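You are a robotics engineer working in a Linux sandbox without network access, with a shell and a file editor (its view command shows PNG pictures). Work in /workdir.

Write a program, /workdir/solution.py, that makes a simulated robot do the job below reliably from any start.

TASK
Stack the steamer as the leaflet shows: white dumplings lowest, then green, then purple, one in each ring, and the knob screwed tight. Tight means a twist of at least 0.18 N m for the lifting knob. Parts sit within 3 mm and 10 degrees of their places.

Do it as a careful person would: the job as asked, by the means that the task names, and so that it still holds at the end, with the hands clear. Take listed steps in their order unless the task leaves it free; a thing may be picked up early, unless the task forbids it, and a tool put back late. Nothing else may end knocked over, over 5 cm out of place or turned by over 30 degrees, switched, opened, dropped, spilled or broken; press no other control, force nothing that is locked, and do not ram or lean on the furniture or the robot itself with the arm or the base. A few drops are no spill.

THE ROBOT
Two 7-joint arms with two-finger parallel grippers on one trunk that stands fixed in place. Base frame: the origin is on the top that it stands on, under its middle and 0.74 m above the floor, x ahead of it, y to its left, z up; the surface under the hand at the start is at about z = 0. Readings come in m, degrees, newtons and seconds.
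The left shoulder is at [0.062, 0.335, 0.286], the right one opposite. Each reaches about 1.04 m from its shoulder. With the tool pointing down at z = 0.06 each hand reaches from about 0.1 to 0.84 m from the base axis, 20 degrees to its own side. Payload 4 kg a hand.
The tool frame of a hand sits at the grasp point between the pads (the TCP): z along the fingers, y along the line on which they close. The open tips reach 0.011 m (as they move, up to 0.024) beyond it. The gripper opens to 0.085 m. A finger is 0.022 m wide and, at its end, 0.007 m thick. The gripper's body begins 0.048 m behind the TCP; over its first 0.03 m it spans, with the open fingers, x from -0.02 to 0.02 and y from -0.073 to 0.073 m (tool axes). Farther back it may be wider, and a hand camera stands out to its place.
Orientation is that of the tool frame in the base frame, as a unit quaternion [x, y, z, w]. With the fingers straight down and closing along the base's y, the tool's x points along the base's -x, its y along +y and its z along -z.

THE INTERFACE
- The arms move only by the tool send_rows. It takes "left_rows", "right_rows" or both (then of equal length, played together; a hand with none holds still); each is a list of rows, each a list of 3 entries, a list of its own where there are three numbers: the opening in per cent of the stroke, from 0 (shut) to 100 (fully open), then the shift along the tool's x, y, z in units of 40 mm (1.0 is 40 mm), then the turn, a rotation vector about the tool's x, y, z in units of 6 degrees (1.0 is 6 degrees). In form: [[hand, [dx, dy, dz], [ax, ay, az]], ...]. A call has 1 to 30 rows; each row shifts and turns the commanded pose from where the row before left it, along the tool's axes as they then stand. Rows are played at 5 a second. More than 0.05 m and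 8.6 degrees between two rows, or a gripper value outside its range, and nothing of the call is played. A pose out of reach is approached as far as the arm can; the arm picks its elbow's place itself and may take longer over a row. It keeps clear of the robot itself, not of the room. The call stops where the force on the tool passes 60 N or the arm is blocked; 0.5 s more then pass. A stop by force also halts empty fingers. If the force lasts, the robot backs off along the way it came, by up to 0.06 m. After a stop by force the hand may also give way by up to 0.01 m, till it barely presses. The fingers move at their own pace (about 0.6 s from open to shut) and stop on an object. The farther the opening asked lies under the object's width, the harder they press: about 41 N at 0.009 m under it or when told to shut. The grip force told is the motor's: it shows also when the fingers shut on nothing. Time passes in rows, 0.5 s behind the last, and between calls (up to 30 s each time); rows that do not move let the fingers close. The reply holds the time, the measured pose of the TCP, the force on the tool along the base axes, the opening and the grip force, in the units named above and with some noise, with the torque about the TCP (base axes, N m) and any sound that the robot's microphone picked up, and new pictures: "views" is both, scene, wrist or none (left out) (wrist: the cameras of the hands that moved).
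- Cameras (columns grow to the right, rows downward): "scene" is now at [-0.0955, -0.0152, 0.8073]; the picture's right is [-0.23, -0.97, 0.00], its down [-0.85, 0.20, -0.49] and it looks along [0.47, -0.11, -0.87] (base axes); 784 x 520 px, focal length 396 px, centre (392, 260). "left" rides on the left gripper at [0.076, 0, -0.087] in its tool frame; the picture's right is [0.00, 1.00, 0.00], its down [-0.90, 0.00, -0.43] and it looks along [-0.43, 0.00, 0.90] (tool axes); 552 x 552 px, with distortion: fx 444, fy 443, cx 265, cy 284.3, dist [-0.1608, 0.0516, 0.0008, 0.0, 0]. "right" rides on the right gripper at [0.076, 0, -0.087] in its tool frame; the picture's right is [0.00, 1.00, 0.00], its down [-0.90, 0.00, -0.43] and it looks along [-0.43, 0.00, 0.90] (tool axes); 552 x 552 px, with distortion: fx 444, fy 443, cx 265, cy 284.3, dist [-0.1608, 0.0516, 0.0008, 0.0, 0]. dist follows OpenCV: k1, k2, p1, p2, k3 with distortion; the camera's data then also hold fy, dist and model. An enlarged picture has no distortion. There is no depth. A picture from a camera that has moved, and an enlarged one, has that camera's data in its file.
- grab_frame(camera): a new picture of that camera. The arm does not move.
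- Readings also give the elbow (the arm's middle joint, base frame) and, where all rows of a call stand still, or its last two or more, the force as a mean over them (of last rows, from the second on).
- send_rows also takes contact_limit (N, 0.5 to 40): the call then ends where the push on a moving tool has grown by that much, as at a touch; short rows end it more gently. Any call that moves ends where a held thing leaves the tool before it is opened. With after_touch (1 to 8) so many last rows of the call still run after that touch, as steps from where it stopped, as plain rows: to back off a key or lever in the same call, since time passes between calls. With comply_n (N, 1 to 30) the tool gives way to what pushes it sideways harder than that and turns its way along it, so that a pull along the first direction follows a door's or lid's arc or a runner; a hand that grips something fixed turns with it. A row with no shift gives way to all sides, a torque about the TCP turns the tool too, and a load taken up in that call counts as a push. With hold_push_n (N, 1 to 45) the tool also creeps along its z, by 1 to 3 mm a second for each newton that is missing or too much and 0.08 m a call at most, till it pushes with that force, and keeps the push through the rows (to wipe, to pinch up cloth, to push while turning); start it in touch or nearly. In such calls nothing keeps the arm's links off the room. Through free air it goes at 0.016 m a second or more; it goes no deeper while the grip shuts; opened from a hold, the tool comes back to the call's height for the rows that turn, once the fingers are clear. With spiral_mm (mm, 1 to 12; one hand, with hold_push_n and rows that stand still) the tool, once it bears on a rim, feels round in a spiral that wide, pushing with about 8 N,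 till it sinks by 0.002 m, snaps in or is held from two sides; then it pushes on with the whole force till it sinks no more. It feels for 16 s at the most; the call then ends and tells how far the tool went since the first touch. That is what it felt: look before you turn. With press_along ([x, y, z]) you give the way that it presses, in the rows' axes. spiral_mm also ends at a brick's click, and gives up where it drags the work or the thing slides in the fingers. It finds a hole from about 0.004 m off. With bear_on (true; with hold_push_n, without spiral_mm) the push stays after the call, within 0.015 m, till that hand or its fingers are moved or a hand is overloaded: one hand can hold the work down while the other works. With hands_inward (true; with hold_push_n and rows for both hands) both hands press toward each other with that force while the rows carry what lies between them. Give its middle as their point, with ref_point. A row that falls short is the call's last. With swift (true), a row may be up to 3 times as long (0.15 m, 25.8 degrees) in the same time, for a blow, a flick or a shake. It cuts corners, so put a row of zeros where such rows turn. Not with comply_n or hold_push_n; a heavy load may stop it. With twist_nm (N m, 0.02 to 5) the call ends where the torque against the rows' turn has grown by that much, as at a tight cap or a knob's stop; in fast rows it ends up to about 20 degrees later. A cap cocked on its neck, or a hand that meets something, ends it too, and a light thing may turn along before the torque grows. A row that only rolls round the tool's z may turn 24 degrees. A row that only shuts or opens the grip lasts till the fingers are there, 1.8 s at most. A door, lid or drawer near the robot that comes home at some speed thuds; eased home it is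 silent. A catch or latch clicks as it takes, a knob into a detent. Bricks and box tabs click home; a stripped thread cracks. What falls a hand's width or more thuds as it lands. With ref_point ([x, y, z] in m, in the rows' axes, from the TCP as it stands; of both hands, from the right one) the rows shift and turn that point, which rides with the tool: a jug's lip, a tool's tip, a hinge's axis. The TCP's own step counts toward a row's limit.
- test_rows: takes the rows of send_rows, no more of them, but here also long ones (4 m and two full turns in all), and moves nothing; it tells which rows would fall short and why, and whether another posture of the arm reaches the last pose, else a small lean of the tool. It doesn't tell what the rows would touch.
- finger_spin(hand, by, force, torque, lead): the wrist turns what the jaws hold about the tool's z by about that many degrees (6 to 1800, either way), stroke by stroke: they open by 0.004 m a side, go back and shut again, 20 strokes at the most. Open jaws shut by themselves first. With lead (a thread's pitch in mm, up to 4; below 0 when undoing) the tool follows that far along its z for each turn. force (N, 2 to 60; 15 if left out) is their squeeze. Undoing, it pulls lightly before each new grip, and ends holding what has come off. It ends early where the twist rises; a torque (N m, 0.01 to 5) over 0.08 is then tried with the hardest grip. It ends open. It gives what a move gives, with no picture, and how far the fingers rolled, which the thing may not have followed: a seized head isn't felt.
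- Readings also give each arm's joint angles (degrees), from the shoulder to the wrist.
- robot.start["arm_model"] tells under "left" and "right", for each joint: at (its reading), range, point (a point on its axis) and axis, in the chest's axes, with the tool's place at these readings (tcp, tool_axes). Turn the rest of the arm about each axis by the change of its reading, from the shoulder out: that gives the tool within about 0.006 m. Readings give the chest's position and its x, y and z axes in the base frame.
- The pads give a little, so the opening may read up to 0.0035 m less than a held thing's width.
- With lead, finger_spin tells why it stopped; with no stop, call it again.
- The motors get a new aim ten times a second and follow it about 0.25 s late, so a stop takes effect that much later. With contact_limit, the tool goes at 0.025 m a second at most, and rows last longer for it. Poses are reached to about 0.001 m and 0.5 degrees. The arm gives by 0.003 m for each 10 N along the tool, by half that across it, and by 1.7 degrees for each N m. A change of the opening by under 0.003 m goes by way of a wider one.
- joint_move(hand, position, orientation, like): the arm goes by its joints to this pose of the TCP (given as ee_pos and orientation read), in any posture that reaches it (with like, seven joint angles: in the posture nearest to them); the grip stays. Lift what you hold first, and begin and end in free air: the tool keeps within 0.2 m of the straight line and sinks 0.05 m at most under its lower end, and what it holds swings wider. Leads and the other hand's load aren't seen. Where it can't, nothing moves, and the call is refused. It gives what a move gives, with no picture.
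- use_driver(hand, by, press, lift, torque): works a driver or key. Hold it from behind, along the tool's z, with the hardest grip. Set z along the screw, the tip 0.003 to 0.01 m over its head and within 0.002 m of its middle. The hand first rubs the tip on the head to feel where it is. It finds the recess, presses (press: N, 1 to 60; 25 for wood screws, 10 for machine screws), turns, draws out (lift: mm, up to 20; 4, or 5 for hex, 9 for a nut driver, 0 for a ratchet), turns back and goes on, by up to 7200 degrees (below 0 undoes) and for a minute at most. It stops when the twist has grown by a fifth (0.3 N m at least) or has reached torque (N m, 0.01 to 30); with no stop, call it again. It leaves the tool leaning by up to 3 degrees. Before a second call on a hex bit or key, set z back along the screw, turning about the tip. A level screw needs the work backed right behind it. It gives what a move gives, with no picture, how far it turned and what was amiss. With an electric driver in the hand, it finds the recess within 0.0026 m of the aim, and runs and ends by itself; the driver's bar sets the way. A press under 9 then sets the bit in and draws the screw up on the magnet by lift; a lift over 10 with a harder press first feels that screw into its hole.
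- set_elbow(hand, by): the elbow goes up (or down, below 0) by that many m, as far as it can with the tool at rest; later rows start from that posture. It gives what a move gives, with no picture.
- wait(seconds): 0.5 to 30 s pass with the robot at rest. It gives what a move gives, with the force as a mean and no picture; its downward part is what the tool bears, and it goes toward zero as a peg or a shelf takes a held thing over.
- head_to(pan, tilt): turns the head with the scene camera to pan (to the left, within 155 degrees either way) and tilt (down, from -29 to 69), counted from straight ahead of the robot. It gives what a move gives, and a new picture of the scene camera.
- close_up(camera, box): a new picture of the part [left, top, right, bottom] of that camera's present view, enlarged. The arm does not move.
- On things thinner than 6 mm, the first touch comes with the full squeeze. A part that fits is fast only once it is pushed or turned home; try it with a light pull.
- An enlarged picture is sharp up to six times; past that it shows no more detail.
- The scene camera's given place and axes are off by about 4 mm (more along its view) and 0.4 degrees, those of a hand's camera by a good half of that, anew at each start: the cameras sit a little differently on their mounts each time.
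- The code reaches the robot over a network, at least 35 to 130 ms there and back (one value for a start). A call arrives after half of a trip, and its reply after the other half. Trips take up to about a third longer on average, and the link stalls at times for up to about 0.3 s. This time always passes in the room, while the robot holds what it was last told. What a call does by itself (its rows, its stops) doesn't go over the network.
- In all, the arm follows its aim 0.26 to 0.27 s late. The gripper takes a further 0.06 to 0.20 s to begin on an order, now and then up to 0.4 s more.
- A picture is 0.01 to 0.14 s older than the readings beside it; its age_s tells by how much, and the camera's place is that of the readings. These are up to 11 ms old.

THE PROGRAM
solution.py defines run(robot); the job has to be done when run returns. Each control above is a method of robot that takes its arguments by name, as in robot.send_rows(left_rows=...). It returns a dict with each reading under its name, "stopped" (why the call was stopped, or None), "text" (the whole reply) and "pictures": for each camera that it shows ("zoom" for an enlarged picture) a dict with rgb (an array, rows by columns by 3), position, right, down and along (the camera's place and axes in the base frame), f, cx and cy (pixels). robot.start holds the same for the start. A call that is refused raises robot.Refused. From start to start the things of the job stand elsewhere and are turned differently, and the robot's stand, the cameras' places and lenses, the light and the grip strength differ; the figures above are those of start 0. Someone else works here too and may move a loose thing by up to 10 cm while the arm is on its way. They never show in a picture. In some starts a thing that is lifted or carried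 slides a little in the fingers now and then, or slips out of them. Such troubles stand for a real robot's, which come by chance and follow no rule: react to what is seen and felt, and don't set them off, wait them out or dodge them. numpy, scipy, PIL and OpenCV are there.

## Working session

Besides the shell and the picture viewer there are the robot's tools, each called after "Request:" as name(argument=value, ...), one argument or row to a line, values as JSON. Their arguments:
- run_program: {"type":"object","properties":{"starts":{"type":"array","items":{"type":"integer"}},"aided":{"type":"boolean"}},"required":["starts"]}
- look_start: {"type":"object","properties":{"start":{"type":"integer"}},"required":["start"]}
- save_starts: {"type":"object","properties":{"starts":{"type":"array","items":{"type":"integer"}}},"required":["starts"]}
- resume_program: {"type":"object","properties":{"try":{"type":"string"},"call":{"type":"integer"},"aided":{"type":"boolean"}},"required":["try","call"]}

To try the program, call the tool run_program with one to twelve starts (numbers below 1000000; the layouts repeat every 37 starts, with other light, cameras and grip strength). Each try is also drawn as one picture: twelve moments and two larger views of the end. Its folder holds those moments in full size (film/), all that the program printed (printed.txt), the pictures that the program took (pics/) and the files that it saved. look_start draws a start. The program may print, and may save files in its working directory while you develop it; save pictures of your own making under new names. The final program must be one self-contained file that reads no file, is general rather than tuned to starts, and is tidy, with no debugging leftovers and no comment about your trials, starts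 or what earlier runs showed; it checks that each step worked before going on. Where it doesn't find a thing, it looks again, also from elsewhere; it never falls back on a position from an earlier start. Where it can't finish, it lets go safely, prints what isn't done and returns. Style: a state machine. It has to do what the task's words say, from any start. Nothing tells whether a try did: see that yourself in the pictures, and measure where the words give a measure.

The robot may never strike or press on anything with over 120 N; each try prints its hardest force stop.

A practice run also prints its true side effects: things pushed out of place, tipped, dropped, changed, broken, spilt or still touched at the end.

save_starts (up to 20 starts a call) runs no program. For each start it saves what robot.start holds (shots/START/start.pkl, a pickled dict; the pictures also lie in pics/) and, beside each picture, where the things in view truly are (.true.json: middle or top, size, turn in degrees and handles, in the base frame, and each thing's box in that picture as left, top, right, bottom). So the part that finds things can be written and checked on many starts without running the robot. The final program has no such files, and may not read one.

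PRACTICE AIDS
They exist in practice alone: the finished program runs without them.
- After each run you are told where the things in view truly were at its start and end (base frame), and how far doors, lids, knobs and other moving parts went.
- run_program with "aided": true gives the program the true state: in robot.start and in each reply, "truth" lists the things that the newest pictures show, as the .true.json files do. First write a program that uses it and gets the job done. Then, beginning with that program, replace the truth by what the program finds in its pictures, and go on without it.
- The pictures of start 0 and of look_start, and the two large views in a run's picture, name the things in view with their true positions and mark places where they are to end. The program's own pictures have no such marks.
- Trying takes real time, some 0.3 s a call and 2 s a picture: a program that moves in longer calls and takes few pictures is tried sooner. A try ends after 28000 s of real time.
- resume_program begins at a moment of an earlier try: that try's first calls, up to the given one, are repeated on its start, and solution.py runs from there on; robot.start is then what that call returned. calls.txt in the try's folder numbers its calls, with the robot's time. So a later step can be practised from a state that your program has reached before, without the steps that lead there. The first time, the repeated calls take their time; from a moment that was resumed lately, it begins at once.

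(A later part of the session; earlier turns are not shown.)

View /workdir/tmp/m1.png

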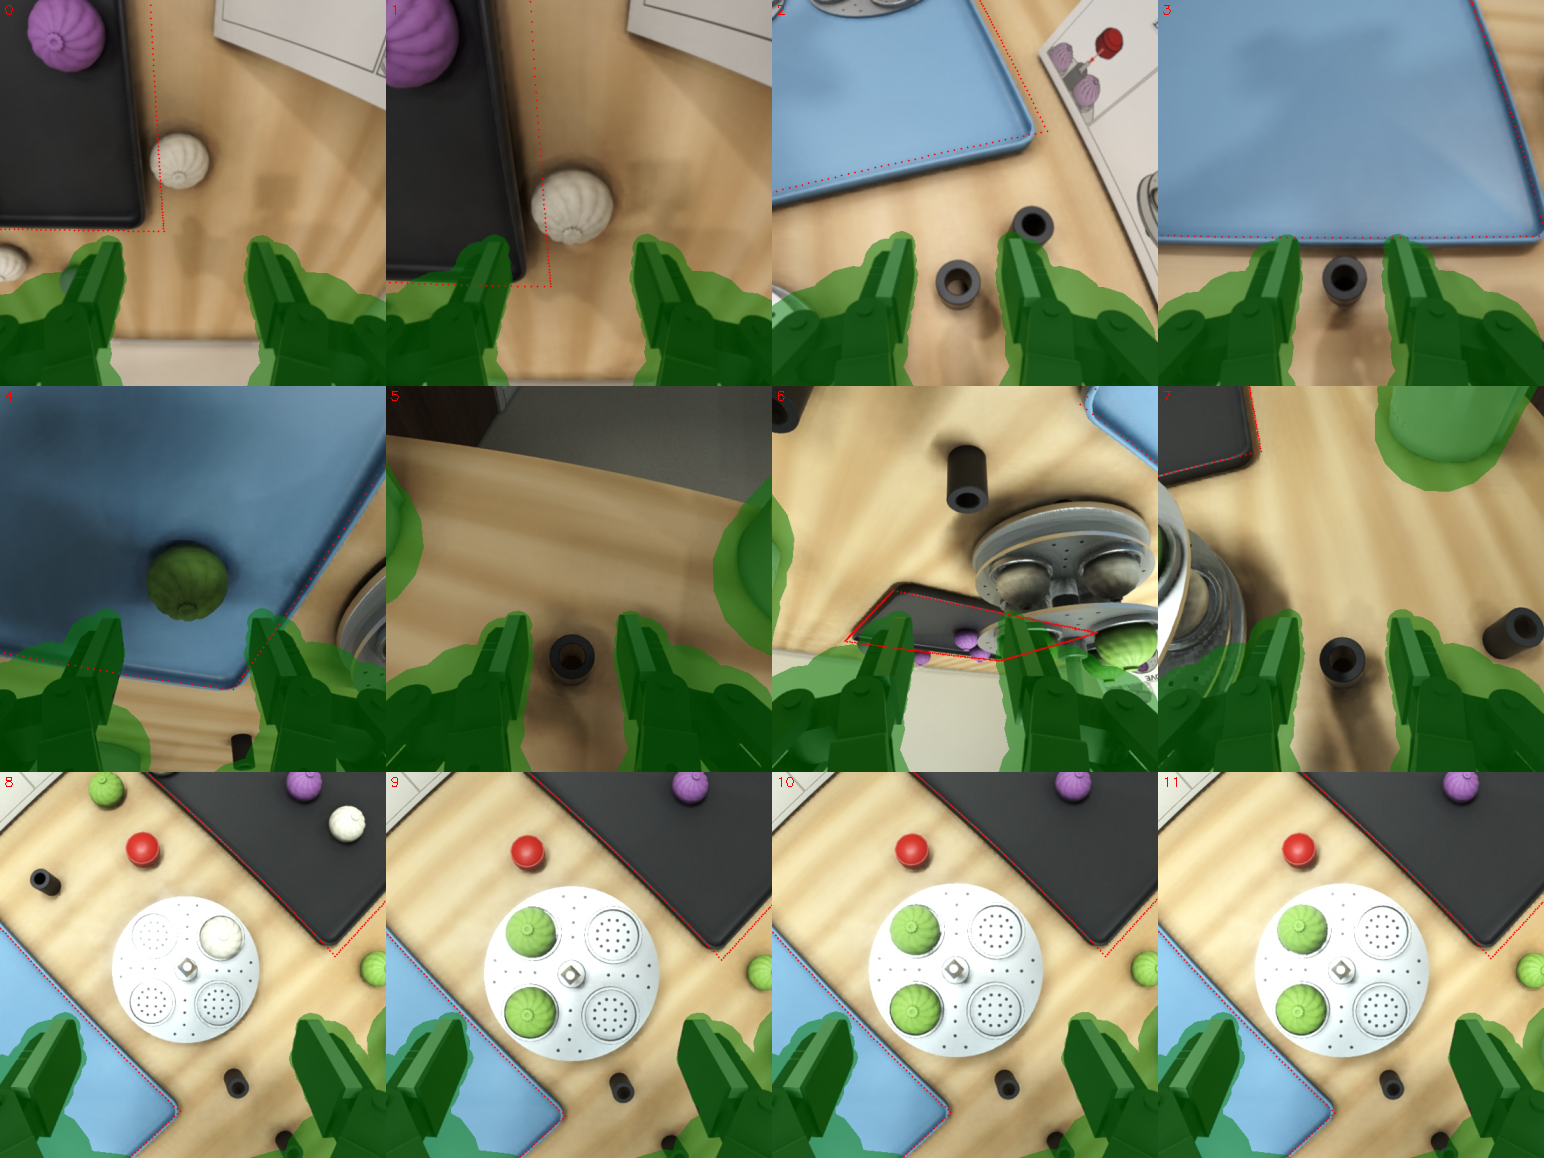

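```bash
cd /workdir && ls && wc -l src/* && cat src/1_parts.py src/2_view.py
```

```text
build.py
dev
montage.py
notable.py
ortho.py
pics
runs
shots
show.sh
solution.py
src
start0
tmp
  130 src/1_parts.py
  414 src/2_view.py
  147 src/3_room.py
  156 src/4_arm.py
  229 src/5_plan.py
  199 src/6_body.py
  155 src/7_bench.py
  674 src/8_job.py
 2104 total
"""Stack the dumpling steamer as its leaflet shows and screw the knob tight.

The file is laid out from the bottom up: the parts, the cameras, the arms, the
route planner, and last the state machine that does the job.

Lengths are in metres and angles in degrees unless a name says otherwise.  A
hand's pose is the vector (x, y, z, azimuth, tilt): the azimuth is where the
hand's camera side points, and a positive tilt swings the fingertips that way.
The line on which the fingers close always stays level.
"""
from contextlib import suppress
from dataclasses import dataclass, field
from enum import Enum, auto
from functools import cached_property
from itertools import product

import cv2
import numpy as np
from scipy.optimize import least_squares
from scipy.spatial.transform import Rotation

# ---------------------------------------------------------------- the parts

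MM = 0.001
UP = np.array([0.0, 0.0, 1.0])
HANDS = ("left", "right")


@dataclass(frozen=True)
class Kind:
    """A kind of part: its outline as (radius, height) in mm, and how it is gripped."""

    name: str
    colour: str
    count: int
    outline: tuple
    width: float = 0.0      # between the pads
    gap: float = 0.0        # how far the fingers open for it
    squeeze: float = 0.0    # the opening asked for to hold it
    foot: float = 0.0       # the pads' lowest corner over the part's base
    tilts: tuple = ()       # the hand's tilts with which it can be put on the stand

    @property
    def radius(self):
        return max(r for r, _ in self.outline) * MM

    @property
    def height(self):
        return max(h for _, h in self.outline) * MM


def dumpling(colour):
    outline = ((16, 0), (18.4, 4), (19.6, 8.5), (19.6, 12.7), (18.3, 17), (15.5, 21.4),
               (10.6, 25.5), (4.4, 30.5))
    return Kind(f"{colour} dumpling", colour, 4, outline, 0.038, 0.054, 0.034, 0.0058,
                (-16, -25, -35))


STAND = Kind("stand", "steel", 1, ((74, 0), (74, 12)))
PLATE = Kind("plate", "steel", 3, ((72, 0), (72, 2)), 0.022, 0.031, 0.0, 0.004, (50,))
SLEEVE = Kind("sleeve", "black", 3, ((11, 0), (11, 31)), 0.022, 0.038, 0.0, 0.012, (50,))
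KNOB = Kind("knob", "red", 1, ((11, 0), (17.4, 5), (17.4, 18), (13, 21), (5, 22.5)),
            0.035, 0.052, 0.0, 0.006, (0,))
WHITE, GREEN, PURPLE = DUMPLINGS = tuple(dumpling(c) for c in ("white", "green", "purple"))
SMALL = (*DUMPLINGS, SLEEVE, KNOB)

# The leaflet's steps as (part, tier).
STEPS = tuple((kind, tier) for tier, filling in enumerate(DUMPLINGS)
              for kind in (PLATE, filling, filling, filling, filling, SLEEVE)) + ((KNOB, 3),)

COLLAR_TOP = 0.028          # the lowest plate rests here
TIER = 0.048                # one hub and one sleeve
HUB_HEIGHT = 0.017
PLATE_SKIN = 0.002
RING_CIRCLE = 0.046
ROD_SIDE = 0.008
ROD_SHOULDER = 0.166        # the square section ends here
ROD_TOP = 0.186
THREAD_PITCH_MM = 1.0
TRAY_FLOOR = 0.004
TRAY_RIM = 0.0135
LEAFLET_WIDTH = 0.42
LEAFLET_LENGTH = 0.31
LEAFLET_LEAN = 28.0


def heading(azimuth):
    """The level unit vector(s) at that azimuth."""
    angle = np.radians(azimuth)
    return np.stack([np.cos(angle), np.sin(angle), np.zeros_like(angle)], -1)


def bearing(vector):
    return np.degrees(np.arctan2(vector[..., 1], vector[..., 0]))


def wrap(angle, period=360.0):
    return (angle + period / 2) % period - period / 2


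def apart(a, b):
    """The level distance between two places."""
    return np.hypot(a[..., 0] - b[..., 0], a[..., 1] - b[..., 1])


def about_z(angle):
    return Rotation.from_euler("z", angle, degrees=True).as_matrix()


def plate_dots():
    """The steam holes of a plate whose rings lie along x and y, from the middle of its base."""
    ring = [RING_CIRCLE * heading(0) + radius * heading(angle)
            for radius, step in ((0.006, 90), (0.013, 30)) for angle in range(0, 360, step)]
    between = [radius * heading(angle) for radius, angle in
               ((0.030, 45), (0.042, 45), (0.054, 45), (0.064, 37), (0.064, 53))]
    quarter = np.array(ring + between) + PLATE_SKIN * UP
    return np.vstack([quarter @ about_z(90 * k).T for k in range(4)])


PLATE_DOTS = plate_dots()


@dataclass(eq=False)
class Thing:
    """One part in the room: the middle of its base and, for a plate or the stand, its yaw."""

    kind: Kind
    at: np.ndarray
    yaw: float = 0.0


# ---------------------------------------------------------------- the cameras

def band(value, low, high, soft):
    """1 well inside the bounds, 0 well outside, and a ramp of width `soft` across each."""
    return np.clip(np.minimum(value - low, high - value) / soft + 0.5, 0, 1)


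def lookup(image, pixels, outside=0.0):
    """The image's values at these (..., 2) pixel places."""
    flat = pixels.reshape(-1, 2).astype(np.float32)
    padded = np.resize(flat, (-(-len(flat) // 1024), 1024, 2))
    values = cv2.remap(image, padded, None, cv2.INTER_LINEAR, borderValue=outside)
    return values.reshape(-1, *image.shape[2:])[:len(flat)].reshape(*pixels.shape[:-1], *image.shape[2:])


class View:
    """A picture with its camera.

    `mount` corrects the camera's place (a shift and a rotation vector in its own axes),
    `tint` is the tone that the table's wood has in this camera.  `robot` (spheres as x, y, z,
    radius) and `blinds` (convex bodies, each as points) hide what lies behind them.
    """

    def __init__(self, picture, mount=np.zeros(6), tint=np.zeros(3), robot=(), blinds=()):
        self.picture = picture
        self.size = np.array(picture["rgb"].shape[1::-1])
        axes = np.column_stack([picture["right"], picture["down"], picture["along"]])
        self.position = np.asarray(picture["position"], float) + axes @ mount[:3]
        self.axes = axes @ Rotation.from_rotvec(mount[3:]).as_matrix()
        self.focal = np.array([picture["f"], picture.get("fy", picture["f"])])
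        self.centre = np.array([picture["cx"], picture["cy"]])
        self.lens = np.asarray(picture.get("dist", np.zeros(5)), float)
        self.tint = tint
        self.robot = robot
        self.blinds = blinds
        self.maps = {}

    def project(self, points):
        """The pixels of these points; far outside the picture for those it cannot show."""
        local = (points - self.position) @ self.axes
        depth = np.maximum(local[..., 2], 1e-6)
        x, y = np.clip(local[..., 0] / depth, -3, 3), np.clip(local[..., 1] / depth, -3, 3)
        if self.lens.any():
            k1, k2, p1, p2, k3 = self.lens
            r2 = np.minimum(x * x + y * y, 1.5)
            scale = 1 + r2 * (k1 + r2 * (k2 + r2 * k3))
            x, y = (x * scale + 2 * p1 * x * y + p2 * (r2 + 2 * x * x),
                    y * scale + p1 * (r2 + 2 * y * y) + 2 * p2 * x * y)
        return np.stack([x, y], -1) * self.focal + self.centre

    def on_plane(self, pixels, point, normal=UP):
        """Where the rays through these pixels meet a plane."""
        flat = ((pixels - self.centre) / self.focal).reshape(-1, 1, 2)
        ideal = cv2.undistortPointsIter(flat, np.eye(3), self.lens, None, None, (3, 20, 1e-8))
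        rays = np.column_stack([ideal[:, 0], np.ones(len(flat))]) @ self.axes.T
        return self.position + rays * ((point - self.position) @ normal / (rays @ normal))[:, None]

    def scale_at(self, point):
        """Pixels for each metre at that point."""
        return self.focal[0] / max((point - self.position) @ self.axes[:, 2], 0.02)

    def sample(self, image, points):
        return lookup(image, self.project(points))

    @cached_property
    def smooth(self):
        return cv2.GaussianBlur(self.picture["rgb"].astype(np.float32), (0, 0), 0.7)

    @cached_property
    def tone(self):
        """Logarithms of red to green, of blue to green and of the brightness, less the tint."""
        red, green, blue = cv2.split(self.smooth + 4)
        tone = np.log(np.dstack([red / green, blue / green, (red + green + blue) / 3]))
        return (tone - self.tint).astype(np.float32)

    @cached_property
    def clear(self):
        """1 where neither the robot nor a blind hides the room."""
        mask = np.ones(self.size[::-1], np.float32)
        for *centre, radius in self.robot:
            radius += 0.0015 + 0.15 * radius
            offset = centre - self.position
            distance = np.linalg.norm(offset)
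            if offset @ self.axes[:, 2] < 0.25 * distance or distance < 1.3 * radius:
                continue
            across = np.linalg.svd(offset[None])[2][1:]
            rim = heading(np.arange(0, 360, 22.5))[:, :2] @ across
            rim *= radius / np.sqrt(1 - (radius / distance) ** 2)
            cv2.fillConvexPoly(mask, cv2.convexHull(self.project(centre + rim).astype(np.int32)), 0)
        for points in self.blinds:
            offsets = points - self.position
            points = points[offsets @ self.axes[:, 2] > 0.4 * np.linalg.norm(offsets, axis=1)]
            if len(points) > 3:
                cv2.fillConvexPoly(mask, cv2.convexHull(self.project(points).astype(np.int32)), 0)
        return mask

    def likeness(self, colour):
        """How well each pixel fits a colour, from 0 to 1."""
        if colour not in self.maps:
            self.maps[colour] = likeness(self.tone, colour).astype(np.float32)
        return self.maps[colour]

    def relief(self, colour):
        """A map that falls by about 1 or more across the edge of a part of that colour."""
        if (colour, "relief") not in self.maps:
            self.maps[colour, "relief"] = relief(self.tone, colour).astype(np.float32)
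        return self.maps[colour, "relief"]


def likeness(tone, colour):
    red, blue, light = np.moveaxis(tone, -1, 0)
    far = 9.0
    if colour == "wood":
        return band(red, -0.07, 0.14, 0.02) * band(blue, -0.22, 0.11, 0.02) * band(light, -0.6, far, 0.1)
    if colour == "green":
        return band(red, -far, -0.2, 0.15) * band(blue, -far, -0.17, 0.2)
    if colour == "purple":
        return band(red, 0.07, 0.5, 0.12) * band(blue, 0.4, far, 0.2)
    if colour == "red":
        return band(red, 0.42, far, 0.3) * band(light, -1.9, far, 0.2)
    if colour == "blue":
        return band(red, -far, -0.29, 0.06) * band(blue, 0.3, far, 0.06)
    if colour == "white":
        return band(red, -0.27, -0.04, 0.05) * band(blue, 0.04, 0.33, 0.06) * band(light, -0.55, far, 0.2)
    grey = band(red, -0.29, -0.04, 0.05) * band(blue, 0.11, 0.42, 0.06)
    if colour == "steel":
        return grey * band(light, -0.5, far, 0.1)
    if colour == "slate":
        return np.maximum(grey * band(light, -far, -0.3, 0.1), band(light, -far, -1.0, 0.1))
    dark = band(light, -far, -0.85, 0.3) * band(red, -0.45, 0.25, 0.1)
    return np.maximum(dark, grey * band(light, -far, -0.5, 0.2))


def relief(tone, colour):
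    red, blue, light = np.moveaxis(tone, -1, 0)
    if colour == "white":
        return -np.sqrt(((red + 0.12) / 0.09) ** 2 + ((blue - 0.15) / 0.09) ** 2 + (np.minimum(light + 0.2, 0) / 0.35) ** 2)
    if colour == "black":
        return likeness(tone, colour) - light / 0.8
    return likeness(tone, colour)


def level_grid(centre, half_size, step):
    """Points of a level square grid; rows run along x and columns along y."""
    ticks = np.arange(-half_size, half_size + step / 2, step)
    x, y = np.meshgrid(ticks, ticks, indexing="ij")
    return centre + np.stack([x, y, np.zeros_like(x)], -1)


def wood_tint(view, points):
    """The tone of the table top: the commonest of the warm tones at these places."""
    tones = view.sample(view.tone, points)[view.sample(view.clear, points) > 0.99]
    warmth = tones[:, 0] - tones[:, 1]
    tint = np.median(tones[warmth >= np.percentile(warmth, 80)], 0)
    for _ in range(5):
        gaps = np.linalg.norm(tones[:, :2] - tint[:2], axis=1)
        tint = np.median(tones[gaps <= max(0.12, gaps.min())], 0)
    return view.tint + tint


def peaks(score, spacing, least):
    """The local maxima of a map that reach `least`, highest first, as (row, column)."""
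    score = score.copy()
    found = []
    while score.max() >= least and len(found) < 40:
        row, column = np.unravel_index(np.argmax(score), score.shape)
        found.append((row, column))
        cv2.circle(score, (int(column), int(row)), int(spacing), -1, -1)
    return found


def disc_score(like, valid, inner, outer):
    """How much more a disc fits a colour than the band round it, over the valid cells."""
    reach = int(np.ceil(outer[1]))
    radius = np.hypot(*np.mgrid[-reach:reach + 1, -reach:reach + 1])
    means = []
    for kernel in (radius <= inner, (radius >= outer[0]) & (radius <= outer[1])):
        kernel = (kernel / kernel.sum()).astype(np.float32)
        means.append(cv2.filter2D(like * valid, -1, kernel)
                     / np.maximum(cv2.filter2D(valid, -1, kernel), 0.4))
    return means[0] - means[1]


# -- round parts, by their outlines

def outline(view, kind, base, axis=UP, count=72):
    """Points on a part's outline as this camera sees it, and their outward normals in the picture."""
    across = np.linalg.svd(np.asarray(axis)[None])[2][1:]
    circle = heading(np.arange(0, 360, 7.5))[:, :2] @ across
    points = np.vstack([base + MM * (r * circle + h * axis) for r, h in kind.outline])
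    pixels = view.project(points)
    hull = cv2.convexHull(pixels.astype(np.float32), returnPoints=False)[:, 0]
    hull = np.append(hull, hull[0])
    way = np.append(0, np.cumsum(np.linalg.norm(np.diff(pixels[hull], axis=0), axis=1)))
    stops = np.linspace(0, way[-1], count, endpoint=False)
    rim = np.column_stack([np.interp(stops, way, points[hull, k]) for k in range(3)])
    pixels = view.project(rim)
    along = np.roll(pixels, -1, 0) - np.roll(pixels, 1, 0)
    normals = along[:, ::-1] * [1, -1] / (np.linalg.norm(along, axis=1)[:, None] + 1e-9)
    return rim, normals * np.sign(np.sum(normals * (pixels - pixels.mean(0))))


def edge_fit(view, colour, rim, normals, shifts, reach):
    """For each shift of an outline: the share of it that lies on an edge of that colour, and the
    share that is in view."""
    pixels = view.project(rim + shifts[:, None])
    inside, outside = pixels - reach * normals, pixels + reach * normals
    seen = lookup(view.clear, outside)
    edge = np.tanh(1.5 * np.maximum(lookup(view.relief(colour), inside) - lookup(view.relief(colour), outside), 0))
    in_view = seen.mean(1)
    return (edge * seen).mean(1) / np.maximum(in_view, 0.35), in_view


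def fit_outline(view, kind, base, axis=UP, span=0.008, ways=np.eye(3)[:2]):
    """Slide a part along two directions till its outline fits the picture.

    Returns its base, the share of the outline that fits and the share that is in view.
    """
    scale = view.scale_at(base)
    while True:
        rim, normals = outline(view, kind, base, axis)
        shifts = level_grid(np.zeros(3), span, span / 6).reshape(-1, 3)[:, :2] @ ways
        reach = max(1.6, span / 6 * scale)
        score, in_view = edge_fit(view, kind.colour, rim, normals, shifts, reach)
        near_best = np.maximum(score - 0.97 * score.max(), 0) + 1e-12
        if span * scale < 3:
            best = np.argmax(score)
            return base + near_best @ shifts / near_best.sum(), score[best], in_view[best]
        base = base + shifts[np.argmax(score)]
        span /= 3


def colour_shares(view, kind, base, axis=UP):
    """The shares of a part's visible face, and of a band round it, that have its colour."""
    rim, normals = outline(view, kind, base, axis, 36)
    pixels, scale = view.project(rim), view.scale_at(base)
    face = np.vstack([pixels.mean(0) + share * (pixels - pixels.mean(0)) for share in (0.3, 0.55, 0.8)])
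    around = np.vstack([pixels + normals * (1.5 + gap * scale) for gap in (0.002, 0.005)])
    return [(lookup(view.likeness(kind.colour), where) * lookup(view.clear, where)).sum()
            / max(lookup(view.clear, where).sum(), 20) for where in (face, around)]


def find_small(view, bench, kind, centre, half_size):
    """The upright parts of a small kind in a square of the table, as (quality, base), best first."""
    step = 0.002
    grid = level_grid(np.array([*centre[:2], 0.015]), half_size, step)
    pixels = view.project(grid)
    like, valid = lookup(view.likeness(kind.colour), pixels), lookup(view.clear, pixels)
    cells = kind.radius / step
    score = disc_score(like, valid, 0.85 * cells, (cells + 4, cells + 8))
    score *= bench.room.on_table(grid)
    found = []
    for cell in peaks(score, 1.6 * cells, 0.3):
        base = np.array([*grid[cell][:2], bench.floor(grid[cell])])
        base, fit, in_view = fit_outline(view, kind, base, span=0.009)
        face, around = colour_shares(view, kind, base)
        if (fit > 0.5 and in_view > 0.45 and face > 0.7 and around < (0.2 if kind is SLEEVE else 0.35)
                and all(apart(base, other) > 1.6 * kind.radius for _, other in found)):
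            found.append((fit * (face - around) * min(in_view + 0.2, 1), base))
    return sorted(found, key=lambda entry: -entry[0])


# -- plates, by their steam holes

def find_dots(view, centre, half_size):
    """The pixels of the small dark dots on a level steel face round `centre`."""
    step = 0.0004
    grid = level_grid(centre, half_size, step)
    pixels = view.project(grid)
    grey = lookup(view.smooth.mean(2), pixels)
    kernel = cv2.getStructuringElement(cv2.MORPH_ELLIPSE, (13, 13))
    around = cv2.morphologyEx(grey, cv2.MORPH_CLOSE, kernel)
    depth = (around - grey) / (around + 10)
    mask = (depth > np.maximum(0.55 * cv2.dilate(depth, kernel), 0.12)) & (around > 45)
    count, _, stats, middles = cv2.connectedComponentsWithStats(mask.astype(np.uint8))
    width, height, area = stats[1:, 2:].T
    round_dot = ((area >= 10) & (np.maximum(width, height) <= 12)
                 & (np.maximum(width, height) <= 1.8 * np.minimum(width, height))
                 & (area > 0.55 * width * height))
    middles = middles[1:][round_dot]
    if not len(middles):
        return np.zeros((0, 2))
    return view.project(lookup(grid.astype(np.float32), middles).astype(float))


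def plate_axes(yaw, lean):
    """A plate's axes for its yaw and a small lean (a level rotation vector in radians)."""
    return Rotation.from_rotvec([*lean, 0]).as_matrix() @ about_z(yaw)


@dataclass
class PlateFit:
    at: np.ndarray
    yaw: float
    axes: np.ndarray
    dots: np.ndarray        # the matched dots, in the plate's own axes
    pixels: np.ndarray

    @property
    def lean(self):
        return np.degrees(np.arccos(min(self.axes[2, 2], 1)))


def match_dots(view, pixels, at, axes, within):
    """Pairs of a plate's dots and the pixels that lie on them."""
    local = (view.on_plane(pixels, at + PLATE_SKIN * axes[:, 2], axes[:, 2]) - at) @ axes
    gaps = apart(local[:, None], PLATE_DOTS[None])
    paired = gaps.min(1) < within
    return PLATE_DOTS[gaps.argmin(1)[paired]], pixels[paired]


def vote_plate(view, pixels, near, span, lean):
    """The base and yaw of a plate with this lean that explain the most dots."""
    axes = plate_axes(0, lean)
    local = ((view.on_plane(pixels, near + PLATE_SKIN * axes[:, 2], axes[:, 2]) - near) @ axes)[:, :2]
    cell = 0.001
    cells = 2 * int(span / cell) + 1
    best = (0, near, 0.0)
    for yaw in np.arange(0, 90, 1.5):
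        middles = (local[:, None] - (PLATE_DOTS @ about_z(yaw).T)[None, :, :2]).reshape(-1, 2)
        index = np.round(middles / cell).astype(int) + cells // 2
        index = index[((index >= 0) & (index < cells)).all(1)]
        votes = np.bincount(index @ [cells, 1], minlength=cells * cells).reshape(cells, cells)
        votes = cv2.GaussianBlur(votes.astype(np.float32), (3, 3), 0.9)
        if votes.max() > best[0]:
            middle = (np.array(np.unravel_index(np.argmax(votes), votes.shape)) - cells // 2) * cell
            best = (votes.max(), near + axes[:, :2] @ middle, yaw)
    return best


def find_plate(view, near, span, free=False, leans=((0.0, 0.0),), least=22):
    """Find a plate whose base is within `span` of `near`.

    It is taken as level and at that height unless `free`.  `leans` are the leans to start from.
    """
    pixels = find_dots(view, near + PLATE_SKIN * UP, span + PLATE.radius)
    if len(pixels) < least:
        return None
    (_, at, yaw), lean = max(((vote_plate(view, pixels, near, span, lean), lean) for lean in leans),
                             key=lambda entry: entry[0][0])
    values = np.array([*at, np.radians(yaw), *lean])
    loose = [0, 1, 2, 3, 4, 5] if free else [0, 1, 3]

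    def pose(some):
        values[loose] = some
        return values[:3].copy(), plate_axes(np.degrees(values[3]), values[4:])

    def misses(some):
        at, axes = pose(some)
        return (view.project(at + dots @ axes.T) - seen).ravel()

    for within in (0.0018, 0.0015, 0.001):
        dots, seen = match_dots(view, pixels, *pose(values[loose]), within)
        if len(dots) < least:
            return None
        pose(least_squares(misses, values[loose], loss="soft_l1", x_scale=0.01).x)
    at, axes = pose(values[loose])
    return PlateFit(at, np.degrees(values[3]), axes, dots, seen)


def calibrate_mount(sightings, height):
    """A hand camera's mount from several (view, PlateFit) of one plate that lies level at that height.

    Returns the mount and the worst miss, counted in the arm's usual errors.
    """
    def misses(mount):
        places, turns = [], []
        for view, fit in sightings:
            mounted = View(view.picture, mount)
            turn = mounted.axes @ view.axes.T
            axes = turn @ fit.axes
            places.append(mounted.position + turn @ (fit.at - view.position))
            turns.append([*axes[:2, 2], np.radians(wrap(bearing(axes[:, 0]) - sightings[0][1].yaw, 90))])
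        places = places - np.append(np.mean(places, 0)[:2], height)
        turns = turns - np.mean(turns, 0) * UP
        return np.concatenate([places.ravel() / 0.0004, turns.ravel() / 0.0026, mount[:3] / 0.0025, mount[3:] / 0.004])

    result = least_squares(misses, np.zeros(6), x_scale=0.001)
    return result.x, np.abs(result.fun[:-6]).max()


def align_mount(sightings):
    """The scene camera's mount from (picture, pixel, true place) of a few things."""
    def misses(mount):
        gaps = [View(picture, mount).on_plane(pixel, place)[0, :2] - place[:2]
                for picture, pixel, place in sightings]
        return np.concatenate([np.ravel(gaps) / 0.0007, mount[:3] / 0.008, mount[3:] / 0.008])

    return least_squares(misses, np.zeros(6), x_scale=0.001).x


# -- the rod, by its square section seen from above

def fit_rod(view, near):
    """The rod's middle and the yaw of its faces, and how clearly they show."""
    side = np.linspace(-0.42, 0.42, 12) * ROD_SIDE
    light = view.tone[..., 2].copy()
    centre, yaw, span, turn = np.array([*near[:2], ROD_SHOULDER]), 45.0, 0.003, 45.0
    for _ in range(3):
        shifts = level_grid(np.zeros(3), span, span / 8).reshape(-1, 1, 3)
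        reach = max(span / 8, 0.00015)
        options = []
        for angle in yaw + np.linspace(-turn, turn, 19):
            normals = np.repeat(heading(angle + np.arange(0, 360, 90)), len(side), 0)
            rim = centre + normals * ROD_SIDE / 2 + np.cross(UP, normals) * np.tile(side, 4)[:, None]
            step = (view.sample(light, rim + shifts + reach * normals)
                    - view.sample(light, rim + shifts - reach * normals))
            score = (np.abs(step) / (np.abs(step) + 0.3)).mean(1)
            options.append((score.max(), angle, centre + shifts[np.argmax(score), 0]))
        score, yaw, centre = max(options, key=lambda entry: entry[0])
        span, turn = span / 4, turn / 5
    return centre * [1, 1, 0], yaw, score
```

```bash
cd /workdir && cat src/3_room.py src/4_arm.py
```

```text
# ---------------------------------------------------------------- the room

@dataclass
class Box:
    centre: np.ndarray
    half: np.ndarray
    axes: np.ndarray = field(default_factory=lambda: np.eye(3))

    def local(self, points):
        return (points - self.centre) @ self.axes

    def face(self):
        """Points all over the side that faces the box's -x."""
        ticks = np.linspace(-1, 1, 30)
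        face = np.stack(np.meshgrid([-1], ticks, ticks), -1).reshape(-1, 3)
        return self.centre + face * self.half @ self.axes.T

    def distance(self, points):
        beyond = np.abs(self.local(points)) - self.half
        return np.linalg.norm(np.maximum(beyond, 0), axis=-1) + np.minimum(beyond.max(-1), 0)


def box_between(low, high):
    low, high = np.array(low), np.array(high)
    return Box((low + high) / 2, (high - low) / 2)


@dataclass
class Room:
    """The table's edges, and the leaflet and trays on it."""

    back: float
    left: float
    right: float
    leaflet: Box
    trays: list

    def floor(self, point):
        """The height of the surface under a place."""
        on_tray = any((np.abs(tray.local(point)[:2]) < tray.half[:2]).all() for tray in self.trays)
        return TRAY_FLOOR if on_tray else 0.0

    def on_table(self, points):
        x, y = points[..., 0], points[..., 1]
        return (x > -0.04) & (x < self.back - 0.015) & (y > self.right + 0.015) & (y < self.left - 0.005)

    def furniture(self):
        """The walls, the counter on the left with what stands on it, and the leaflet."""
        foot = self.leaflet.centre - self.leaflet.half[2] * self.leaflet.axes[:, 2]
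        ahead = heading(bearing(self.leaflet.axes[:, 0]))
        prop = Box(foot + 0.15 * ahead + 0.05 * UP, np.array([0.08, LEAFLET_WIDTH / 2, 0.05]),
                   about_z(bearing(ahead)))
        return [box_between((self.back, -2, -1), (2, 2, 2)),
                box_between((-2, -2, -1), (2, self.right, 2)),
                box_between((0.12, self.left, -1), (2, 2, 0.19)),
                box_between((0.25, self.left + 0.09, -1), (2, 2, 2)),
                self.leaflet, prop]

    def rims(self):
        boxes = []
        for tray, along, side in product(self.trays, (0, 1), (-1, 1)):
            half = tray.half.copy()
            half[along] = 0.003
            boxes.append(Box(tray.centre + side * (tray.half[along] - 0.003) * tray.axes[:, along],
                             half, tray.axes))
        return boxes


class TableMap:
    """The colours of the table from above, gathered from several views."""

    STEP = 0.003

    def __init__(self, views):
        self.grid = level_grid(np.array([0.4, 0.0, 0.006]), 0.96, self.STEP)[140:-140]
        self.x, self.y = self.grid[:, 0, 0], self.grid[0, :, 1]
        pixels = [view.project(self.grid) for view in views]
        seen = [lookup(view.clear, where) for view, where in zip(views, pixels)]
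        self.valid = (sum(seen) > 0.9).astype(np.float32)
        self.like = {
            colour: self.valid * sum(lookup(view.likeness(colour), where) * weight
                                     for view, where, weight in zip(views, pixels, seen))
            / np.maximum(sum(seen), 0.9)
            for colour in ("wood", "steel", "blue", "slate")}

    def edge(self, wood, valid, ticks):
        """Where the table's colours end, going along the first axis."""
        return ticks[np.argmax(np.cumsum(wood.sum(1) - 0.15 * valid.sum(1)))]

    def edges(self):
        wood, valid = self.like["wood"] + self.like["blue"], self.valid
        rows = (self.x > 0.0) & (self.x < 0.75)
        left = self.edge(wood[rows].T[self.y > 0], valid[rows].T[self.y > 0], self.y[self.y > 0])
        right = self.edge(*(part[self.y < 0][::-1] for part in (wood[rows].T, valid[rows].T, self.y)))
        columns, rows = (self.y > right) & (self.y < left), self.x > 0.3
        return self.edge(wood[rows][:, columns], valid[rows][:, columns], self.x[rows]), left, right

    def leaflet(self, back, left, right):
        """The leaflet, by the straight foot of a pale sheet of its width."""
        half, depth, front = round(LEAFLET_WIDTH / 2 / self.STEP), 12, 5
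        kernel = np.zeros((2 * depth + 1, 2 * half + 25), np.float32)
        kernel[depth:, 12:-12] = 2 / ((depth + 1) * (2 * half + 1))
        kernel[depth - front:depth, 12:-12] = -1 / (front * (2 * half + 1))
        kernel[depth:, :10] = kernel[depth:, -10:] = -0.25 / (10 * (depth + 1))
        pale = self.like["steel"] + 0.5 * (1 - self.valid)
        allowed = np.outer((self.x > 0.3) & (self.x < back - 0.08), (self.y > right) & (self.y < left))
        options = []
        for yaw in np.arange(-12, 13, 1.5):
            padded = np.pad(kernel, ((20, 20), (5, 5)))
            middle = (padded.shape[1] // 2, padded.shape[0] // 2)
            turned = cv2.warpAffine(padded, cv2.getRotationMatrix2D(middle, yaw, 1), padded.shape[::-1])
            score = cv2.filter2D(pale, -1, turned) * allowed
            options.append((score.max(), yaw, np.unravel_index(np.argmax(score), score.shape)))
        _, yaw, cell = max(options)
        axes = about_z(yaw) @ Rotation.from_euler("y", LEAFLET_LEAN, degrees=True).as_matrix()
        half = np.array([0.003, LEAFLET_WIDTH / 2 + 0.005, LEAFLET_LENGTH / 2])
        return Box(self.grid[cell] * [1, 1, 0] + half[2] * axes[:, 2], half, axes)

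    def tray(self, colour, table):
        """The largest patch of that colour on the table as a tray, or None."""
        mask = ((self.like[colour] > 0.5) & table).astype(np.uint8)
        thin = 9 if colour == "slate" else 2
        mask = cv2.morphologyEx(mask, cv2.MORPH_CLOSE, np.ones((3, 3)))
        mask = cv2.morphologyEx(mask, cv2.MORPH_OPEN, cv2.getStructuringElement(cv2.MORPH_ELLIPSE, (thin, thin)))
        count, labels, stats, _ = cv2.connectedComponentsWithStats(mask)
        if count < 2 or stats[1:, 4].max() * self.STEP ** 2 < 0.01:
            return None
        cells = self.grid[labels == 1 + np.argmax(stats[1:, 4])]
        middle, size, yaw = cv2.minAreaRect(cells[:, :2].astype(np.float32))
        return Box(np.array([*middle, TRAY_RIM / 2]), np.array([*size, TRAY_RIM]) / 2, about_z(yaw))

    def room(self):
        edges = self.edges()
        room = Room(*edges, self.leaflet(*edges), [])
        table = room.on_table(self.grid) & (room.leaflet.distance(self.grid) > 0.008)
        table &= room.furniture()[-1].distance(self.grid) > 0.05
        room.trays = [tray for tray in (self.tray("blue", table), self.tray("slate", table)) if tray]
        return room

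    def discs(self, room):
        """The middles of the steel discs: the plates and the stand's foot."""
        cells = PLATE.radius / self.STEP
        score = disc_score(self.like["steel"], self.valid, cells - 1, (cells + 2, cells + 5))
        score *= room.on_table(self.grid)
        return [self.grid[cell] * [1, 1, 0] for cell in peaks(score, 1.5 * cells, 0.4)]


# ---------------------------------------------------------------- the arms

STROKE = 0.085
PAD_HALF_WIDTH = 0.011
CAMERA_PLACE = np.array([0.0757, 0.0, -0.0873])
CAMERA_LEAN = 25.5          # at this tilt a hand's camera looks straight down


def tool_axes(poses):
    """The tool's axes, as columns, for (..., 5) poses."""
    ahead, tilt = heading(poses[..., 3]), np.radians(poses[..., 4:5])
    x = np.cos(tilt) * ahead + np.sin(tilt) * UP
    z = np.sin(tilt) * ahead - np.cos(tilt) * UP
    return np.stack([x, np.cross(z, x), z], -1)


def pose_of(position, axes):
    return np.array([*position, bearing(np.cross(UP, axes[:, 1])),
                     np.degrees(np.arctan2(axes[2, 0], -axes[2, 2]))])


def pose_with(point_in_tool, point, azimuth, tilt):
    """The poses at that azimuth and tilt that bring a point of the tool to `point`."""
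    azimuth, tilt = np.broadcast_arrays(azimuth, tilt)
    poses = np.zeros((*azimuth.shape, 5))
    poses[..., 3], poses[..., 4] = azimuth, tilt
    poses[..., :3] = point - (tool_axes(poses) @ point_in_tool[..., None])[..., 0]
    return poses


def shifted(poses, shift):
    poses = np.array(poses, float)
    poses[..., :3] += shift
    return poses


def at_height(poses, height):
    poses = np.array(poses, float)
    poses[..., 2] = height
    return poses


def tip_reach(opening):
    """How far the fingertips stand beyond the TCP at this opening."""
    return 0.0243 - 0.057 + np.sqrt(0.057 ** 2 - (opening / 2 - 0.006) ** 2)


def hand_spheres(opening):
    """The hand as spheres (x, y, z, radius) in the tool's axes; the fingers come first."""
    inner, tip = opening / 2 / MM, tip_reach(opening) / MM
    finger = [(x, inner + 3.5, tip - 3.5, 3.7) for x in (-7.5, 0, 7.5)]
    finger += [(x, inner + 7, tip - back, 7.5) for x in (-4.5, 4.5) for back in (12, 22, 32)]
    links = [(x, y, z, r) for x in (-7, 7) for y, z, r in
             ((inner + 12, tip - 42, 12), (inner + 21, tip - 52, 12), (inner / 2 + 37, -52, 13),
              (inner / 4 + 48, -70, 13), (48, -86, 13), (inner / 2 + 15, -48, 12))]
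    links += [(0, 20, -68, 22), (0, 22, -92, 23), (55, 26, -149, 25)]
    middle = [(0, 0, -112, 41), (-40, 0, -93, 16), (-40, 0, -109, 16), (82, 0, -98, 21),
              (55, 0, -116, 16), (55, 0, -149, 24), (0, 0, -150, 45), (0, 0, -195, 46),
              (0, 0, -245, 48), (0, 0, -305, 57)]
    mirrored = [(x, side * y, z, r) for x, y, z, r in finger + links for side in (-1, 1)]
    return np.array(mirrored + middle) * MM


FINGER_SPHERES = 18


def placed_spheres(spheres, position, axes):
    centres = position[..., None, :] + spheres[:, :3] @ np.swapaxes(axes, -1, -2)
    return np.concatenate([centres, np.broadcast_to(spheres[:, 3:], (*centres.shape[:-1], 1))], -1)


def chain(start, end, radii):
    """Spheres of these radii, evenly spaced between two points."""
    share = np.linspace(0, 1, len(radii))[:, None]
    centres = start[..., None, :] * (1 - share) + end[..., None, :] * share
    return np.concatenate([centres, np.broadcast_to(np.array(radii)[:, None], (*centres.shape[:-1], 1))], -1)


# The trunk: its foot, the bracket on it, the pole and the head.
TRUNK = np.vstack([
    [(0, 0, 0, 0.054), (0, 0, 0.025, 0.054), (0, 0, 0.062, 0.044), (-0.12, 0, 0.82, 0.09)],
    *(chain(np.array([-0.02, y, 0.095]), np.array([0.056, y, 0.095]), [0.016] * 5) for y in (-0.013, 0.013)),
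    chain(np.array([-0.01, 0, 0.11]), np.array([-0.16, 0, 0.74]), [0.022] * 24)])


class Arm:
    """The kinematics of one arm, for many postures at once.  Joint angles are in radians."""

    UPPER_SPHERES = 9

    def __init__(self, start, name):
        model = start["arm_model"][name]
        origin, chest = np.array(start["chest position"]), np.array(start["chest axes"])
        self.name = name
        self.zero, self.limits = np.radians(model["at"]), np.radians(model["range"])
        self.points = origin + np.array(model["point"]) @ chest
        self.axes = np.array(model["axis"]) @ chest
        self.axes /= np.linalg.norm(self.axes, axis=1)[:, None]
        self.cross = np.cross(np.eye(3)[None], self.axes[:, None])
        self.tcp = origin + np.array(model["tcp"]) @ chest
        self.tool = Rotation.from_matrix((np.array(model["tool_axes"]) @ chest).T).as_matrix()
        self.foot = self.points[0] * [1, 1, 0]
        self.pillar = chain(self.foot, self.foot + self.points[1, 2] * UP, [0.05] * 8 + [0.056, 0.06, 0.06])

    def forward(self, joints):
        """The TCP, the tool's axes, and each joint's point and axis."""
        turn, shift = np.broadcast_to(np.eye(3), (len(joints), 3, 3)), np.zeros((len(joints), 3))
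        points, axes = [], []
        for point, axis, cross, angle in zip(self.points, self.axes, self.cross, (joints - self.zero).T):
            points.append(turn @ point + shift)
            axes.append(turn @ axis)
            turn = turn @ (np.eye(3) + np.sin(angle)[:, None, None] * cross
                           + (1 - np.cos(angle))[:, None, None] * (cross @ cross))
            shift = points[-1] - turn @ point
        return turn @ self.tcp + shift, turn @ self.tool, np.stack(points, 1), np.stack(axes, 1)

    def follow(self, joints, poses):
        """The postures (n, m, 7) in which the arm passes through (n, m, 5) poses with the least
        motion of its joints, their joint points, and whether each way is reached throughout."""
        postures, places, reached = [], [], np.ones(len(joints), bool)
        for pose in np.swapaxes(poses, 0, 1):
            goal = tool_axes(pose)
            for rounds_left in (2, 1, 0):
                tcp, tool, points, axes = self.forward(joints)
                turn = np.cross(np.swapaxes(tool, 1, 2), np.swapaxes(goal, 1, 2)).sum(1) / 2
                error = np.hstack([pose[:, :3] - tcp, 0.3 * turn])
                jacobian = np.concatenate([np.cross(axes, tcp[:, None] - points), 0.3 * axes], 2)
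                square = np.swapaxes(jacobian, 1, 2) @ jacobian + 2e-5 * np.eye(6)
                step = (jacobian @ np.linalg.solve(square, error[..., None]))[..., 0]
                joints = joints + step / np.maximum(np.abs(step).max(1) / 0.5, 1)[:, None]
            reached &= np.linalg.norm(error, axis=1) < 0.003
            postures.append(joints)
            places.append(points)
        return np.stack(postures, 1), np.stack(places, 1), reached

    def margin(self, joints):
        """How far the nearest joint is from the end of its range, in degrees."""
        return np.degrees(np.minimum(joints - self.limits[:, 0], self.limits[:, 1] - joints).min(-1))

    def link_spheres(self, points):
        """The upper arm (first) and the forearm as spheres."""
        upper = chain(points[..., 1, :], points[..., 3, :], [0.056] * 8 + [0.064])
        fore = chain(points[..., 3, :], points[..., 5, :], [0.05] * 7)[..., 1:-1, :]
        return np.concatenate([upper, fore], -2)

    def spheres(self, joints, opening):
        """The whole arm in one posture, without its pillar."""
        tcp, tool, points, _ = self.forward(joints[None])
        return np.vstack([placed_spheres(hand_spheres(opening), tcp[0], tool[0]), self.link_spheres(points[0])])

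    def rest_posture(self, outward):
        """The arm folded high above its pillar, turned outward by that many degrees."""
        swing = outward * np.sign(self.foot[1]) * np.sign(self.axes[0, 2])
        return np.radians([swing, -20, 0, 96, 0, 104, 0])
```

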